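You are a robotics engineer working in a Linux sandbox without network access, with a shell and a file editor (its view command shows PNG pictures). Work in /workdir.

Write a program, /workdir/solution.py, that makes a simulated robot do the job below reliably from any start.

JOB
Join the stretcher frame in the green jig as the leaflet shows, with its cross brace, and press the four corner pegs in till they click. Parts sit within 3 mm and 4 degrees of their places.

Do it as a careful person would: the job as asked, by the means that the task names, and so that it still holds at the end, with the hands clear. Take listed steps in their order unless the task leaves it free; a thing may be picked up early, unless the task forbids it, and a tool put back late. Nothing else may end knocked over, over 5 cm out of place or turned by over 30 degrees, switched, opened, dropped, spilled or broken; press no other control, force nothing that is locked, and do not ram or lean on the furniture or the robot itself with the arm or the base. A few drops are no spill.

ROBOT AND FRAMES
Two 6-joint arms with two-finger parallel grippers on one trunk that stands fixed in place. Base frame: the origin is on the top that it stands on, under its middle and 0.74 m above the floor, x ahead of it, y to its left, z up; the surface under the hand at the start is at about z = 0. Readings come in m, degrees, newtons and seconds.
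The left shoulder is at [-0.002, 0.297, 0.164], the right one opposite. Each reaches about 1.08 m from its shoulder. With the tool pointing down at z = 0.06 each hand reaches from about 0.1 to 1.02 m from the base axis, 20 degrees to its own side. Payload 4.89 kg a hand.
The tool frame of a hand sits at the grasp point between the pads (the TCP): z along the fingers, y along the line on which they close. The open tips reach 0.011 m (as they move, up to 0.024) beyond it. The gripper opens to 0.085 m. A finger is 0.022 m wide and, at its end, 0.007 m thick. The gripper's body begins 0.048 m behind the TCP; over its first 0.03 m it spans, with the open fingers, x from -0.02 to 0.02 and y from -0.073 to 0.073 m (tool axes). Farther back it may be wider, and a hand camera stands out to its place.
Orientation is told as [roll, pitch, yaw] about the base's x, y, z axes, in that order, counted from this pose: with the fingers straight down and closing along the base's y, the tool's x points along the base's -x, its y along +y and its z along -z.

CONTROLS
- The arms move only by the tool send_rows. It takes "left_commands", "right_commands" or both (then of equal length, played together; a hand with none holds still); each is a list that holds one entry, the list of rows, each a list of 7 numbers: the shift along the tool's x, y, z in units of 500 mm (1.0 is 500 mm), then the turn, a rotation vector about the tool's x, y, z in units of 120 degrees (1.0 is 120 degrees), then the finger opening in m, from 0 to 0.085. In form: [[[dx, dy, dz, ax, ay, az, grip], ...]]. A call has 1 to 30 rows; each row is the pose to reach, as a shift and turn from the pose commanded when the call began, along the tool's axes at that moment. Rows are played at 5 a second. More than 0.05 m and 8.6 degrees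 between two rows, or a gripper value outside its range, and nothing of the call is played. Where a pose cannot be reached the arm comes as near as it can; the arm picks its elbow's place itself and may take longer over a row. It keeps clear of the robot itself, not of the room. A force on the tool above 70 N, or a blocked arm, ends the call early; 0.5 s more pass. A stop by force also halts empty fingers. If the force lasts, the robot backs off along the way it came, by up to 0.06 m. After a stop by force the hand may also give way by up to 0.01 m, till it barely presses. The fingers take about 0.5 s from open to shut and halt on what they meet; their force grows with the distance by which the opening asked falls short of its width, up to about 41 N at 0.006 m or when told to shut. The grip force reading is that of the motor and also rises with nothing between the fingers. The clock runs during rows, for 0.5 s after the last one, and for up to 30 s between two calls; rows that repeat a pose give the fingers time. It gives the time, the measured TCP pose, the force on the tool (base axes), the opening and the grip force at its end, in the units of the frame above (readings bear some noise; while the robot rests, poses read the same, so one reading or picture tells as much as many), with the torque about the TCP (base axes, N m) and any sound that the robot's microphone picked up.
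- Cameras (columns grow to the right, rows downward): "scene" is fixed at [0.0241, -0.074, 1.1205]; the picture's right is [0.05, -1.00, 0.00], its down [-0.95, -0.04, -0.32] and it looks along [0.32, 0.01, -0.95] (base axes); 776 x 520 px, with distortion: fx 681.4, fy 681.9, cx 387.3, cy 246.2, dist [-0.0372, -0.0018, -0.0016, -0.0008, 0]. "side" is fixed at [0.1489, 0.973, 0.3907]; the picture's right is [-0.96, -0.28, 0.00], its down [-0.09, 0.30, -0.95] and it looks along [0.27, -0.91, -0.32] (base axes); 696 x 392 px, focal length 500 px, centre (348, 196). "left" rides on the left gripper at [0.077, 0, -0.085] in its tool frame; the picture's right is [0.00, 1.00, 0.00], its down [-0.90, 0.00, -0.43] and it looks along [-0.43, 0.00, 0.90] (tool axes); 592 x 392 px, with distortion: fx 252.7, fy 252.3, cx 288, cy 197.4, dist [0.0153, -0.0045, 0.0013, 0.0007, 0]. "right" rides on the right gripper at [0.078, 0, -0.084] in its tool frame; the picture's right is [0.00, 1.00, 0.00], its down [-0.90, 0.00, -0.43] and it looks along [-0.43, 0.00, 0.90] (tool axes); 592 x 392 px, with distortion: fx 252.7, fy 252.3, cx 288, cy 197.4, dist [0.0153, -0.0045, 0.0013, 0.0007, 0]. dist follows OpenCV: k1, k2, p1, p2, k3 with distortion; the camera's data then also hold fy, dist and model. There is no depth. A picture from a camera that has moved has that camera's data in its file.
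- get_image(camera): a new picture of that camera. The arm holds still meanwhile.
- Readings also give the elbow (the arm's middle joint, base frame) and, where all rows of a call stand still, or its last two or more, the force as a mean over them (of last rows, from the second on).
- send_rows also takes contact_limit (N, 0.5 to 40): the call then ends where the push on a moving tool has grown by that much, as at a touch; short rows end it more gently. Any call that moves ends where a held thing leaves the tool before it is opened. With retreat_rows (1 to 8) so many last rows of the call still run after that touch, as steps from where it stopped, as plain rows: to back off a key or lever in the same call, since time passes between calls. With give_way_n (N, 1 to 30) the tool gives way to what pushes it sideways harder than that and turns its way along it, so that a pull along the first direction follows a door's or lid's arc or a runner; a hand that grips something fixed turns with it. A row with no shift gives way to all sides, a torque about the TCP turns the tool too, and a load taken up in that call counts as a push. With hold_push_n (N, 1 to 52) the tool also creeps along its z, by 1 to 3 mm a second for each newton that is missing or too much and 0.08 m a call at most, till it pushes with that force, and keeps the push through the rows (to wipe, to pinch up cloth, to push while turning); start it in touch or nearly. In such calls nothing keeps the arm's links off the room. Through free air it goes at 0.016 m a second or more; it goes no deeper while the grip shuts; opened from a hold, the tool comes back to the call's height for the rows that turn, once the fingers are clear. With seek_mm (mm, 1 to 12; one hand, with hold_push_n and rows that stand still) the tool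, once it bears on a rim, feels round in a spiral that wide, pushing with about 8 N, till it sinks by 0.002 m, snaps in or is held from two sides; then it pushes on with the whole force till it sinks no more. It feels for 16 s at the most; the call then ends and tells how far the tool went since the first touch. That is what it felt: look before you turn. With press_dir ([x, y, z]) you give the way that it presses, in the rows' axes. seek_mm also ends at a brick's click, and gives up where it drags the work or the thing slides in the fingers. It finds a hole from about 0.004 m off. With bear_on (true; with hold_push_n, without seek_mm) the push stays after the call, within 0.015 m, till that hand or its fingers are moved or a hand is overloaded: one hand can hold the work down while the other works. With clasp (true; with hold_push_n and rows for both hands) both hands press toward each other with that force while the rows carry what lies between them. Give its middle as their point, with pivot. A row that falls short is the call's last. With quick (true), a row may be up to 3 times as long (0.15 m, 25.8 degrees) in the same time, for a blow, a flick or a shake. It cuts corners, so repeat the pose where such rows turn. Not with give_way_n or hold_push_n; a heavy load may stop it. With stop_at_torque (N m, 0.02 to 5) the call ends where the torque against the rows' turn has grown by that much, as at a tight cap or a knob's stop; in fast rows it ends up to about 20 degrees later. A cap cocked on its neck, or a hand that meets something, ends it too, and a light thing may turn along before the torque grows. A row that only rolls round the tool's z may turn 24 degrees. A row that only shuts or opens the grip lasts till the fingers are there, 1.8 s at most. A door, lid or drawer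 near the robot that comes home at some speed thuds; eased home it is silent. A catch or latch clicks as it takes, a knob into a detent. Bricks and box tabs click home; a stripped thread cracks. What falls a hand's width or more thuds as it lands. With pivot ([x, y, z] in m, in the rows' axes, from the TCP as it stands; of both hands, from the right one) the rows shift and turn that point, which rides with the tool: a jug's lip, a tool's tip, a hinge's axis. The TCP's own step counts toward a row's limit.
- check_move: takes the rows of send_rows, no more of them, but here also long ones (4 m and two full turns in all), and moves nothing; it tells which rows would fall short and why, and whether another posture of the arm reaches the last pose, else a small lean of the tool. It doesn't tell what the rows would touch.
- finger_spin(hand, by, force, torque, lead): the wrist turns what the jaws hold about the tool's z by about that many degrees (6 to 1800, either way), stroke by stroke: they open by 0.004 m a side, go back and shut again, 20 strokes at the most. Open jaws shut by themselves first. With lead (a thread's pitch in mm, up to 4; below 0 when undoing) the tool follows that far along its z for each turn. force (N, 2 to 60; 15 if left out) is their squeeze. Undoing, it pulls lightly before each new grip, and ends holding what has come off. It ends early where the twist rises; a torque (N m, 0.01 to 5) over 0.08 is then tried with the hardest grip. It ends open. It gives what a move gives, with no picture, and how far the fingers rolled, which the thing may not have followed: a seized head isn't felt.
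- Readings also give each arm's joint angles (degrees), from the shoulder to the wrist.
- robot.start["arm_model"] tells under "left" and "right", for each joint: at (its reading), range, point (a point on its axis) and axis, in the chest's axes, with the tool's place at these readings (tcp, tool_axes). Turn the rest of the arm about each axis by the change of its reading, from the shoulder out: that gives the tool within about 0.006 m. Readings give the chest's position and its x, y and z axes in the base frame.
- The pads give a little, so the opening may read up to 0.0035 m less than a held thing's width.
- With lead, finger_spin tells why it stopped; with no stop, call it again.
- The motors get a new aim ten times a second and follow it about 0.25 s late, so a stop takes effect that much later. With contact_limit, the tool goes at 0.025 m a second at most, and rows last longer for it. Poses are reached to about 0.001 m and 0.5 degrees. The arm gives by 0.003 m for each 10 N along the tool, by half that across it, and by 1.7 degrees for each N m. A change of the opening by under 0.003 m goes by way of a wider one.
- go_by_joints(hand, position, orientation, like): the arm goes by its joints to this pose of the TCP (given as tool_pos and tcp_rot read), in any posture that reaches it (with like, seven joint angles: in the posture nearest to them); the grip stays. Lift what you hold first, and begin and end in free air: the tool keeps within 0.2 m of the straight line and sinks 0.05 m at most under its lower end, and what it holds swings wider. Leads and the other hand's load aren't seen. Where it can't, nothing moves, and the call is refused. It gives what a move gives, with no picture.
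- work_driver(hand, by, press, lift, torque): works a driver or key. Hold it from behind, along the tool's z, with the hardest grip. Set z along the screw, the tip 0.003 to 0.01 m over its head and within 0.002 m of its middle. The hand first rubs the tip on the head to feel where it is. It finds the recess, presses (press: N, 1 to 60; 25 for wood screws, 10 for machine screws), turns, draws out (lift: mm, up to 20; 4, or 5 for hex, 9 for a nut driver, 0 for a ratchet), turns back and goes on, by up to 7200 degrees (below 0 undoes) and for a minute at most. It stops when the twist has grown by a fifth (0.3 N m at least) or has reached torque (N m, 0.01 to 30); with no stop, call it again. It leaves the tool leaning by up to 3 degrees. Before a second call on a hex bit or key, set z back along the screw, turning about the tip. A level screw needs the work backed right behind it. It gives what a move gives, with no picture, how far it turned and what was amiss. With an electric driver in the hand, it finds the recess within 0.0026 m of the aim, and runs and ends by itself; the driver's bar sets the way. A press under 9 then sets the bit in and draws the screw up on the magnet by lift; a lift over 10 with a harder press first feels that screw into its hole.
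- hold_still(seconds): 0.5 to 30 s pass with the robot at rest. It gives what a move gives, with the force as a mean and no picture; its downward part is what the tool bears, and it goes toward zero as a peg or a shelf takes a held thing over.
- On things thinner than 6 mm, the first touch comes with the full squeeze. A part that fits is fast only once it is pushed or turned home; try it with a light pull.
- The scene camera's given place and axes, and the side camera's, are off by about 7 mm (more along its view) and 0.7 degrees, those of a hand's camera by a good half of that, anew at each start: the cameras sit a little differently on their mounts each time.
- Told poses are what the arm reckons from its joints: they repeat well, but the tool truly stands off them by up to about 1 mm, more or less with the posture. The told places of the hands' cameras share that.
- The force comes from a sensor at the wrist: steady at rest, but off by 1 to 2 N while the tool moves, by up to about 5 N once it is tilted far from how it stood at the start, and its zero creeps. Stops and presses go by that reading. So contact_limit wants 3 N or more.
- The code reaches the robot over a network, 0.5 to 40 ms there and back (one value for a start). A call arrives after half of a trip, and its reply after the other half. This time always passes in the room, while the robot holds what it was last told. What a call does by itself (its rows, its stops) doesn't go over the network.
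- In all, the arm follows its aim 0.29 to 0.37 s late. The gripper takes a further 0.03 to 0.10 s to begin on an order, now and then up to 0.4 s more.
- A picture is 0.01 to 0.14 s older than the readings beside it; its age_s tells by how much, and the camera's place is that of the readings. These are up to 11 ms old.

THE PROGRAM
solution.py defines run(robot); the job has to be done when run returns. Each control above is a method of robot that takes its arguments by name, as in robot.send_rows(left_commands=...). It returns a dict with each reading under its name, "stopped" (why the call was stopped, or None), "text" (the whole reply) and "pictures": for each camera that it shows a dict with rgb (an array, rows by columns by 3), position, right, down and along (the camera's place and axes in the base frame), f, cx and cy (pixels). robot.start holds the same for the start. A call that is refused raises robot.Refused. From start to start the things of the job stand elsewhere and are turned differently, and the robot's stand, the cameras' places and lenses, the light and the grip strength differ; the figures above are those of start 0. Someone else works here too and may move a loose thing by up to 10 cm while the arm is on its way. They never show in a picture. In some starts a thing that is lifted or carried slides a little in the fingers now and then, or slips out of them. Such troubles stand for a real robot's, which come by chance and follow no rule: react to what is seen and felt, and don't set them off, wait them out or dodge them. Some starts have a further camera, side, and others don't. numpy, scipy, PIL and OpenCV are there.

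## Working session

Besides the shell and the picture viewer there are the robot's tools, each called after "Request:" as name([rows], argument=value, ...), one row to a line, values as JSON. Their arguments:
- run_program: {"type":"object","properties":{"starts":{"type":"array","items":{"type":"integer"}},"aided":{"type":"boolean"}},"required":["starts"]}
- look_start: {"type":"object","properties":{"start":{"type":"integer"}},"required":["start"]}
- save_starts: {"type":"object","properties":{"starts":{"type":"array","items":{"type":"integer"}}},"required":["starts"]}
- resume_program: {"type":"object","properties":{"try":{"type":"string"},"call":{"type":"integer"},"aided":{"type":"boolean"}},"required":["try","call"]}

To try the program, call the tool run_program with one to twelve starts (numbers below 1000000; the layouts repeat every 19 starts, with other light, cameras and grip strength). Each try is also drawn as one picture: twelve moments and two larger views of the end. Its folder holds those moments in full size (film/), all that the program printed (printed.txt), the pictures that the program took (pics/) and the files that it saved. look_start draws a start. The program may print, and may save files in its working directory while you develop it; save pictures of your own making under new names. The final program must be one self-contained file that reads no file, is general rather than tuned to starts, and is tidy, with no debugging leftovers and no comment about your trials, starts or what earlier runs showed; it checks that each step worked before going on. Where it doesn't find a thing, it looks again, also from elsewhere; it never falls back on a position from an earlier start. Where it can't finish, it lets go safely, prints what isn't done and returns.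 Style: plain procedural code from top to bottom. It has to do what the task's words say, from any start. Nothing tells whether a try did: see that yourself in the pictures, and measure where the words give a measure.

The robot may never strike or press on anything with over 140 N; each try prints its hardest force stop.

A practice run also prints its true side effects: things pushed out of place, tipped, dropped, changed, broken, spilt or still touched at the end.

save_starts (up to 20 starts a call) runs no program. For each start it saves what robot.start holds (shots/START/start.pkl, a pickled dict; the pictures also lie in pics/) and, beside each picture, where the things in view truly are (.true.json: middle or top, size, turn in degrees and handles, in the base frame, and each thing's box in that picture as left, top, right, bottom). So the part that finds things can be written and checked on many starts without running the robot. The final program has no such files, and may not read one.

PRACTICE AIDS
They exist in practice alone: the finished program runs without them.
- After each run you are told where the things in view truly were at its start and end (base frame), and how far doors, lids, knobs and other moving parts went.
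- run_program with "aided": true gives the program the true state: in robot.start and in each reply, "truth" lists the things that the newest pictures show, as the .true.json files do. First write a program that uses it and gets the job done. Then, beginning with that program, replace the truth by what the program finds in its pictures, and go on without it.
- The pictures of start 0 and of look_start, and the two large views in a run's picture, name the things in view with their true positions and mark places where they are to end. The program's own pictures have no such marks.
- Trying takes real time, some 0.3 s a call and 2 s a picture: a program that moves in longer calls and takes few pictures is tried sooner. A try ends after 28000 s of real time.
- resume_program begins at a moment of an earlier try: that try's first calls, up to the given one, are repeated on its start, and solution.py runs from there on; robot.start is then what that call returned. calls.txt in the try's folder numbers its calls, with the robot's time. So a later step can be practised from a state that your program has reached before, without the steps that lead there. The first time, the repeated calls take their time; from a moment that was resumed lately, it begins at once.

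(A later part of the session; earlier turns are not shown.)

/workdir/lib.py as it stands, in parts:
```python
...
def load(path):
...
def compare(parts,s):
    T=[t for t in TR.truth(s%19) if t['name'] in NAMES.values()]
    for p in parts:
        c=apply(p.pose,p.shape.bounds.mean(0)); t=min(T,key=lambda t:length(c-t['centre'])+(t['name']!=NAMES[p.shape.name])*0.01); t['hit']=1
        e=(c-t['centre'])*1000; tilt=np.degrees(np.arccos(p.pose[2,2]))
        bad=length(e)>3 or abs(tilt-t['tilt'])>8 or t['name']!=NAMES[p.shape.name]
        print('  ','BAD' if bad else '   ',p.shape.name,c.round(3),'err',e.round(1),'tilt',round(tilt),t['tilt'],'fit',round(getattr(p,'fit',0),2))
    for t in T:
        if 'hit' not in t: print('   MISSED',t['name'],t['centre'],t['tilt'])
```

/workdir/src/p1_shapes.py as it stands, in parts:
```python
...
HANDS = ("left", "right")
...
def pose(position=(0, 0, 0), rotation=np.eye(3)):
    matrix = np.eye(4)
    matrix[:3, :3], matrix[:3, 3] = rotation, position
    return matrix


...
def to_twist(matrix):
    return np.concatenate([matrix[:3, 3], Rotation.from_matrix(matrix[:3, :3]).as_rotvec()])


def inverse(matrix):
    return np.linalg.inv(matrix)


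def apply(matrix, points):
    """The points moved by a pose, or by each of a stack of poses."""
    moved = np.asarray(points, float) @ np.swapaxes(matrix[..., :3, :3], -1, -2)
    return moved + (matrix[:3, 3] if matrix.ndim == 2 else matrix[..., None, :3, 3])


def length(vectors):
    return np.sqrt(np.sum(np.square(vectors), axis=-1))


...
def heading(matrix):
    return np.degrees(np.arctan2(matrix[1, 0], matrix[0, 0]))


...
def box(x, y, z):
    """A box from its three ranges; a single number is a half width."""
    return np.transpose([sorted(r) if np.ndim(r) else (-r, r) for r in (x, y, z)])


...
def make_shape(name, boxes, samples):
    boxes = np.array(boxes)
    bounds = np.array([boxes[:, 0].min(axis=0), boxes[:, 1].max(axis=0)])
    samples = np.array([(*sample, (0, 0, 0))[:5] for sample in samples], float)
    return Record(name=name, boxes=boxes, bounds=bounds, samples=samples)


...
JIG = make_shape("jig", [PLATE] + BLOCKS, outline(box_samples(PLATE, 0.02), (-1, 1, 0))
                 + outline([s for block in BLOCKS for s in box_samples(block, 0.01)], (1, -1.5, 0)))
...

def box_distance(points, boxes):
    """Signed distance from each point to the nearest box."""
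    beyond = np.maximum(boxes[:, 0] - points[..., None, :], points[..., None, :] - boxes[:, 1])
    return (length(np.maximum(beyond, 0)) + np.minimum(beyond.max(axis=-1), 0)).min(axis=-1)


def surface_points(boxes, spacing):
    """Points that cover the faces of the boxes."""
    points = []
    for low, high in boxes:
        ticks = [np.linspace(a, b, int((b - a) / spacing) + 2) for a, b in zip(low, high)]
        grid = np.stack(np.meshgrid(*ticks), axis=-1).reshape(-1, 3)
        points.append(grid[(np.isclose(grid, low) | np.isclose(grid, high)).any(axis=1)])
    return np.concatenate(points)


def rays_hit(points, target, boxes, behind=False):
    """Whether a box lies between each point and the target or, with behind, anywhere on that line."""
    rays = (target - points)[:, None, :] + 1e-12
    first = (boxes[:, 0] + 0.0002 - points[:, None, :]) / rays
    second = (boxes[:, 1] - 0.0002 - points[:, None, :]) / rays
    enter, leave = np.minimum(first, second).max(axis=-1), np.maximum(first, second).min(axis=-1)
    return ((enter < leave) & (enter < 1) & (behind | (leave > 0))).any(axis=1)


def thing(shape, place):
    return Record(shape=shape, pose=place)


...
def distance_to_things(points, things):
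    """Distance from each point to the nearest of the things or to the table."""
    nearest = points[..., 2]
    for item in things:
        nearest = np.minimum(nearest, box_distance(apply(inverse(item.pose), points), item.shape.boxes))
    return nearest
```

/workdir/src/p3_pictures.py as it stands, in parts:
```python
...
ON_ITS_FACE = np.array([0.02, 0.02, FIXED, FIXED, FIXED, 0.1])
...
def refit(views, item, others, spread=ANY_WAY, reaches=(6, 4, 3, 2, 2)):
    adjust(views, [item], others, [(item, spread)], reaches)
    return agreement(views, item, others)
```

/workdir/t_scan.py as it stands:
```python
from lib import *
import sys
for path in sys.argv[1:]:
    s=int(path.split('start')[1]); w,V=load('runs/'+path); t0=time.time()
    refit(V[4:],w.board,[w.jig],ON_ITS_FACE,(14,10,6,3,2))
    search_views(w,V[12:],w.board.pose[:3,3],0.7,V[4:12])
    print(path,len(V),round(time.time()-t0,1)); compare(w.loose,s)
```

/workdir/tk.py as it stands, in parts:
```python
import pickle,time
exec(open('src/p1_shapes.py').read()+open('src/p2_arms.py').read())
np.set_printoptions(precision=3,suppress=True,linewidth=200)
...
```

```bash
cd /workdir; python3 - <<'E'
s=open('lib.py').read().replace("np.arccos(p.pose[2,2])","np.arccos(np.clip(p.pose[2,2],-1,1))"); open('lib.py','w').write(s)
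s=open('src/p1_shapes.py').read()
s=s.replace('''def length(vectors):
    return np.sqrt(np.sum(np.square(vectors), axis=-1))
''','''def dot(first, second):
    return np.einsum("...i,...i->...", first, second)


def length(vectors):
    return np.sqrt(dot(vectors, vectors))
''')
a=s.index('def box_distance'); b=s.index('def surface_points')
s=s[:a]+'''def box_distance(points, boxes):
    """Signed distance from each point to the nearest box."""
    nearest, columns = np.inf, np.moveaxis(points, -1, 0).copy()
    for low, high in boxes:
        beyond = np.array([np.maximum(a - column, column - b) for column, a, b in zip(columns, low, high)])
        outside = np.sqrt(np.sum(np.maximum(beyond, 0) ** 2, axis=0))
        nearest = np.minimum(nearest, outside + np.minimum(beyond.max(axis=0), 0))
    return nearest


'''+s[b:]
a=s.index('def rays_hit'); b=s.index('def thing(')
s=s[:a]+'''def rays_hit(points, target, boxes, behind=False):
    """Whether a box lies between each point and the target or, with behind, anywhere on that line."""
    starts, rays = points.T[:, None].copy(), (target - points).T[:, None].copy() + 1e-12
    first = (boxes[:, 0].T[..., None] + 0.0002 - starts) / rays
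    second = (boxes[:, 1].T[..., None] - 0.0002 - starts) / rays
    enter, leave = np.minimum(first, second).max(axis=0), np.maximum(first, second).min(axis=0)
    return ((enter < leave) & (enter < 1) & (behind | (leave > 0))).any(axis=0)


'''+s[b:]
s=s.replace('''        nearest = np.minimum(nearest, box_distance(apply(inverse(item.pose), points), item.shape.boxes))
    return nearest
''','''        local = apply(inverse(item.pose), points)
        near = box_distance(local, item.shape.bounds[None]) < nearest
        nearest[near] = np.minimum(nearest[near], box_distance(local[near], item.shape.boxes))
    return nearest
''').replace("    nearest = points[..., 2]\n","    nearest = points[..., 2].copy()\n")
s=s.replace("    return Record(name=name, boxes=boxes, bounds=bounds, samples=samples)","    return Record(name=name, boxes=boxes, bounds=bounds, samples=samples)")
open('src/p1_shapes.py','w').write(s)
import re
for f in ('src/p2_arms.py','src/p3_pictures.py'):
    s=open(f).read()
    s=re.sub(r'np\.sum\((\w+) \* ([\w\.]+(?:\[[^\]]*\])?), axis=-?1\)',r'dot(\1, \2)',s)
    s=re.sub(r'np\.sum\((\w+) \*\* 2, axis=-1\)',r'dot(\1, \1)',s)
    open(f,'w').write(s)
E
grep -n "np.sum" src/p2* src/p3*; python3 t_scan.py 007_start0 007_start2 007_start13 008_start3 008_start5 006_start12
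```

```text
src/p2_arms.py:63:        roll = np.arctan2(np.sum(x * np.cross(z, link), axis=1), -dot(x, link))
src/p3_pictures.py:108:    normals *= np.where(np.sum(normals * (outside - pixels), axis=1) < 0, -1, 1)[:, None]
src/p3_pictures.py:130:    return np.concatenate([np.sum((project(m.view, apply(m.item.pose, m.points)) - m.targets) * m.normals, axis=1)
007_start0 24 9.4
       short bar [ 0.337 -0.227  0.023] err [-0.3  0.4  0. ] tilt 0 0 fit 0.87
       short bar [ 0.451 -0.409  0.009] err [-0.   0.4  0. ] tilt 0 0 fit 0.81
       long bar [0.359 0.25  0.023] err [-0.3  0.3  0. ] tilt 0 0 fit 0.95
       cross brace [0.427 0.479 0.011] err [-0.6  0.6  0. ] tilt 90 90 fit 0.89
       long bar [0.292 0.309 0.023] err [-0.5  0.2  0. ] tilt 0 0 fit 0.86
       peg [ 0.171 -0.175  0.014] err [-0.4  0.5 -0.5] tilt 0 0 fit 0.97
       peg [ 0.306 -0.393  0.014] err [-0.  -0.  -0.5] tilt 0 0 fit 0.95
       peg [ 0.174 -0.255  0.014] err [-0.2  0.3 -0.5] tilt 0 0 fit 0.97
       peg [ 0.536 -0.336  0.014] err [-0.  -0.1 -0.5] tilt 0 0 fit 0.95
007_start2 24 9.6
       short bar [ 0.358 -0.154  0.023] err [-1.  -0.1  0. ] tilt 0 0 fit 0.76
       long bar [0.357 0.318 0.023] err [-1.6 -0.2  0. ] tilt 0 0 fit 0.82
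       long bar [0.358 0.25  0.023] err [-1.4  0.1  0. ] tilt 0 0 fit 0.93
       cross brace [0.282 0.415 0.023] err [-1.3  1.   0. ] tilt 0 0 fit 0.79
       short bar [ 0.503 -0.325  0.023] err [-0.4  1.   0. ] tilt 0 0 fit 0.88
   BAD peg [ 0.224 -0.389  0.014] err [ 3.2 -1.  -0.5] tilt 0 0 fit 0.87
       peg [ 0.177 -0.015  0.014] err [ 0.1 -0.2 -0.5] tilt 0 0 fit 0.87
       peg [ 0.209 -0.118  0.028] err [ 0.8 -2.1 -0.5] tilt 0 0 fit 0.72
       peg [ 0.344 -0.364  0.014] err [-0.4  0.2 -0.5] tilt 180 180 fit 0.65
007_start13 24 7.9
       short bar [ 0.31  -0.172  0.023] err [ 0.6 -0.3  0. ] tilt 0 0 fit 0.88
       long bar [0.309 0.368 0.023] err [0.3 0.3 0. ] tilt 0 0 fit 0.93
       long bar [0.309 0.3   0.023] err [0.2 0.4 0. ] tilt 0 0 fit 0.94
       cross brace [0.297 0.517 0.017] err [ 0.3  0.  -0.7] tilt 17 17 fit 0.86
       short bar [ 0.478 -0.3    0.02 ] err [ 0.   0.3 -0.2] tilt 13 13 fit 0.76
       peg [ 0.141 -0.145  0.014] err [ 0.4  0.3 -0.5] tilt 0 0 fit 0.86
       peg [ 0.278 -0.356  0.014] err [ 0.2 -0.3 -0.5] tilt 0 0 fit 0.97
       peg [ 0.093 -0.194  0.007] err [-0.2  0.4 -0.6] tilt 90 90 fit 0.92
       peg [ 0.122 -0.275  0.014] err [ 0.  -0.1 -0.5] tilt 0 0 fit 0.86
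008_start3 24 10.5
       long bar [0.359 0.367 0.023] err [ 0.  -0.8  0. ] tilt 0 0 fit 0.93
       short bar [ 0.392 -0.157  0.023] err [-0.5  0.4  0. ] tilt 0 0 fit 0.86
       cross brace [0.283 0.454 0.023] err [-0.3 -0.6  0. ] tilt 0 0 fit 0.92
       peg [ 0.459 -0.079  0.028] err [-0.4 -0.  -0.5] tilt 0 0 fit 0.77
       short bar [ 0.193 -0.318  0.009] err [-1.1  0.9  0. ] tilt 0 0 fit 0.81
       peg [ 0.341 -0.347  0.007] err [-0.8 -0.2 -0.6] tilt 90 90 fit 0.84
       peg [ 0.545 -0.241  0.014] err [-0.4  0.2 -0.5] tilt 0 0 fit 0.96
       long bar [0.35  0.523 0.008] err [-0.3 -0.5 -1.1] tilt 0 0 fit 0.8
       peg [ 0.436 -0.24   0.028] err [ 0.3  0.3 -0.5] tilt 0 0 fit 0.69
008_start5 24 9.1
       short bar [ 0.359 -0.154  0.023] err [-0.4 -0.1 -0. ] tilt 0 0 fit 0.89
       short bar [ 0.491 -0.382  0.009] err [-0.2  0.1  0. ] tilt 0 0 fit 0.84
       long bar [0.359 0.251 0.023] err [-0.1  0.6  0. ] tilt 0 0 fit 0.93
       cross brace [0.402 0.457 0.022] err [1.1 0.4 0.9] tilt 11 12 fit 0.86
       peg [ 0.512 -0.31   0.028] err [ 0.2 -0.4 -0.5] tilt 0 0 fit 0.83
       long bar [0.256 0.322 0.023] err [ 0.2  0.2 -0. ] tilt 0 0 fit 0.88
       peg [ 0.229 -0.403  0.014] err [ 0.1  0.2 -0.5] tilt 0 0 fit 0.94
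       peg [ 0.139 -0.309  0.007] err [-0.4  0.4 -0.6] tilt 90 90 fit 0.96
       peg [ 0.198 -0.148  0.014] err [-0.2  0.4 -0.5] tilt 0 0 fit 0.84
006_start12 24 8.1
       long bar [0.359 0.218 0.023] err [0.2 0.1 0. ] tilt 0 0 fit 0.93
       long bar [0.359 0.15  0.023] err [0.1 0.3 0. ] tilt 0 0 fit 0.98
       cross brace [0.323 0.311 0.023] err [0.1 0.2 0. ] tilt 0 0 fit 0.89
       short bar [ 0.285 -0.286  0.023] err [-0.2 -0.1  0. ] tilt 0 0 fit 0.91
       short bar [ 0.519 -0.472  0.015] err [ 0.8 -0.2 -0.7] tilt 41 41 fit 0.83
       peg [ 0.276 -0.355  0.028] err [ 0.1 -0.3 -0.5] tilt 0 0 fit 0.86
       peg [ 0.144 -0.128  0.014] err [-0.3 -0.1 -0.5] tilt 180 180 fit 0.98
       peg [ 0.406 -0.371  0.028] err [ 0.1  0.3 -0.5] tilt 0 0 fit 0.89
       peg [ 0.327 -0.475  0.014] err [ 0.3  0.2 -0.5] tilt 0 0 fit 0.92
```

```bash
cd /workdir; cat > t_cal.py <<'E'
from lib import *
import sys
for path in sys.argv[1:]:
    s=int(path.split('start')[1]); w,V=load('runs/'+path); L=pickle.load(open('runs/'+path+'/log.pkl','rb'))[0]
    print(path,w.jig.pose[:3,3],heading(w.jig.pose)); M={}
    for v,l in list(zip(V,L))[:17]:
        if v.camera not in HANDS: continue
        p=l['pic']; told=pose(p['position'],Rotation.from_matrix(np.transpose([p[k] for k in ('right','down','along')])).as_matrix())
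        m=inverse(v.carrier)@told; M.setdefault(v.camera,m); d=to_twist(inverse(M[v.camera])@m)
        j=thing(JIG,w.jig.pose); q=refit([v],j,[],ON_ITS_FACE); e=to_twist(inverse(w.jig.pose)@j.pose)
        print('  ',v.number,v.camera,'told-tool mm',(d[:3]*1000).round(1),'deg',np.degrees(d[3:]).round(2),'| jig',(e[:2]*1000).round(2),np.degrees(e[5]).round(2),np.round(q,2),l['rd'][v.camera+'_joint angles'],p['age_s'])
E
python3 t_cal.py 007_start2 007_start0
```

```text
007_start2 [0.3596 0.0477 0.034 ] 90.46347784826797
   1 right told-tool mm [0. 0. 0.] deg [ 0. -0. -0.] | jig [2.35 3.24] -0.57 [ 0.92 71.  ] [-30.2, -24.2, 0.0, 110.4, 86.2, 90.0, -30.2] 0.026
   2 left told-tool mm [0. 0. 0.] deg [ 0. -0.  0.] | jig [-1.62  0.45] 0.08 [  0.91 105.  ] [34.8, 15.3, 0.0, 85.2, 100.6, 89.9, 34.9] 0.049
   4 left told-tool mm [ 0.2 -0.4 -0.3] deg [0.02 0.08 0.  ] | jig [-0.9  -0.41] -0.03 [  0.96 200.  ] [28.8, 13.2, 0.0, 79.7, 79.8, 82.8, 28.0] 0.037
   5 left told-tool mm [-0.6  0.   0.4] deg [-0.1   0.07 -0.04] | jig [-0.19 -0.6 ] 0.09 [  0.94 202.  ] [23.0, 22.6, 0.0, 72.2, 66.9, 78.9, -159.7] 0.023
   6 left told-tool mm [-0.6  0.   0.3] deg [-0.01  0.08 -0.09] | jig [-0.41 -0.49] 0.05 [  0.95 198.  ] [-5.9, -28.6, 0.0, 122.4, 90.3, 60.1, -96.7] 0.053
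   7 left told-tool mm [-0.3  0.1  0.2] deg [ 0.05  0.02 -0.02] | jig [-0.38  0.16] 0.01 [  0.92 167.  ] [59.5, -8.0, 0.0, 121.2, 122.0, 117.6, 129.0] 0.053
   8 right told-tool mm [ 0.6 -0.8 -0.2] deg [ 0.01 -0.03  0.08] | jig [0.26 0.02] -0.04 [  0.97 181.  ] [6.7, -24.3, 0.0, 114.6, 94.5, 60.1, 97.8] 0.043
   9 right told-tool mm [ 0.  -0.7 -0. ] deg [-0.   -0.02  0.  ] | jig [1.32 0.98] -0.09 [  0.93 200.  ] [66.4, -1.8, 0.0, 112.0, 122.8, 117.1, 63.4] 0.023
   10 right told-tool mm [-0.6 -1.5 -0.4] deg [-0.11  0.04  0.04] | jig [0.57 0.64] -0.03 [  0.96 202.  ] [66.2, 30.7, 0.0, 58.8, 71.3, 112.7, -107.0] 0.046
   11 right told-tool mm [-0.1 -1.4 -1. ] deg [-0.09 -0.07  0.04] | jig [0.2  0.19] -0.0 [  0.96 179.  ] [35.9, 33.8, 0.0, 59.7, 65.0, 79.9, -161.5] 0.042
   13 right told-tool mm [-1.2 -0.6 -0.6] deg [-0.02  0.01  0.02] | jig [0.56 3.51] -0.09 [  0.91 156.  ] [-11.5, 12.8, 0.0, 76.8, 60.6, 88.5, -120.3] 0.053
   14 right told-tool mm [-0.5  0.   0.2] deg [ 0.03 -0.03  0.05] | jig [1.47 4.43] -0.07 [  0.96 135.  ] [-9.8, -27.7, 0.0, 107.1, 79.4, 89.9, -54.9] 0.048
   15 left told-tool mm [ 0.3 -0.2  0.4] deg [ 0.05 -0.01 -0.02] | jig [1.71 1.27] -0.04 [  0.84 157.  ] [76.1, 12.0, 0.0, 97.2, 112.8, 104.7, 75.5] 0.045
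   16 right told-tool mm [ 1.  -0.6 -0.5] deg [ 0.01 -0.04 -0.02] | jig [2.72 2.68] -0.07 [  0.88 151.  ] [78.5, 17.6, 0.0, 76.3, 59.2, 107.3, 121.0] 0.024
007_start0 [0.3589 0.0483 0.034 ] 90.02446132685452
   1 right told-tool mm [-0. -0.  0.] deg [0. 0. 0.] | jig [-0.08  0.87] 0.02 [ 0.93 96.  ] [-27.1, -30.0, 0.0, 110.7, 80.7, 90.0, -27.1] 0.034
   2 left told-tool mm [0. 0. 0.] deg [-0.  0.  0.] | jig [-0.3  -0.28] -0.01 [ 0.93 93.  ] [26.8, 18.8, 0.0, 73.5, 92.3, 90.0, 26.8] 0.016
   4 left told-tool mm [-0.2 -0.7 -0.1] deg [-0.04 -0.03  0.  ] | jig [0.06 0.18] -0.02 [  0.97 200.  ] [27.6, 10.5, 0.0, 83.1, 80.2, 83.2, 26.7] 0.041
   5 left told-tool mm [-0.6  0.1  0.5] deg [-0.12  0.08  0.09] | jig [0.12 0.43] -0.01 [  0.95 200.  ] [22.6, 23.0, 0.0, 70.7, 65.7, 78.7, -160.1] 0.039
   6 left told-tool mm [-0.1  0.2  0.3] deg [-0.04  0.04  0.05] | jig [0.15 0.01] -0.05 [  0.93 198.  ] [54.0, 30.4, 0.0, 55.7, 61.0, 107.1, 147.7] 0.036
   7 left told-tool mm [-0.2  0.   0.1] deg [-0.08 -0.04 -0.04] | jig [ 0.13 -0.08] 0.03 [  0.93 166.  ] [53.7, -18.4, 0.0, 131.7, 136.5, 108.0, -21.7] 0.017
   8 right told-tool mm [-0.  -0.   0.2] deg [-0.07 -0.02 -0.05] | jig [-0.71 -0.3 ] -0.05 [  0.96 202.  ] [6.8, -24.3, 0.0, 114.5, 93.9, 60.2, 97.7] 0.023
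   9 right told-tool mm [ 0.  -0.3 -0.5] deg [-0.07  0.05 -0.06] | jig [-0.42  0.09] -0.08 [  0.91 183.  ] [68.3, 37.3, 0.0, 56.0, 68.3, 120.1, 96.9] 0.041
   10 right told-tool mm [-0.7 -0.1  0.1] deg [-0.07  0.1   0.05] | jig [ 0.3  -0.52] 0.06 [  0.95 202.  ] [56.4, 37.8, 0.0, 43.1, 59.5, 103.4, -120.9] 0.044
   11 right told-tool mm [-1.   0.  -0.3] deg [-0.02  0.09  0.09] | jig [-0.21  0.3 ] 0.08 [  0.89 167.  ] [28.7, 36.6, 0.0, 59.5, 62.2, 72.0, -119.0] 0.03
   13 right told-tool mm [-0.6  0.6  0.2] deg [0.   0.08 0.05] | jig [-1.95  0.35] 0.02 [  0.88 198.  ] [-46.5, -36.9, 0.0, 112.3, 67.4, 77.2, -122.1] 0.018
   14 left told-tool mm [-0.3  0.2  0.1] deg [ 0.02  0.03 -0.01] | jig [ 0.31 -0.11] -0.04 [  0.77 125.  ] [77.5, 24.5, 0.0, 69.5, 109.0, 115.0, 115.5] 0.033
   15 left told-tool mm [-0.4 -0.3 -0.4] deg [-0.06 -0.07 -0.04] | jig [ 0.66 -0.6 ] 0.07 [  0.91 192.  ] [78.5, 5.4, 0.0, 94.8, 107.0, 103.3, 63.0] 0.025
   16 left told-tool mm [ 0.1 -0.5  0.2] deg [-0.05 -0.03 -0.01] | jig [ 0.32 -0.02] -0.1 [  0.94 147.  ] [52.7, 11.3, 0.0, 85.3, 90.9, 76.1, 66.9] 0.018
```

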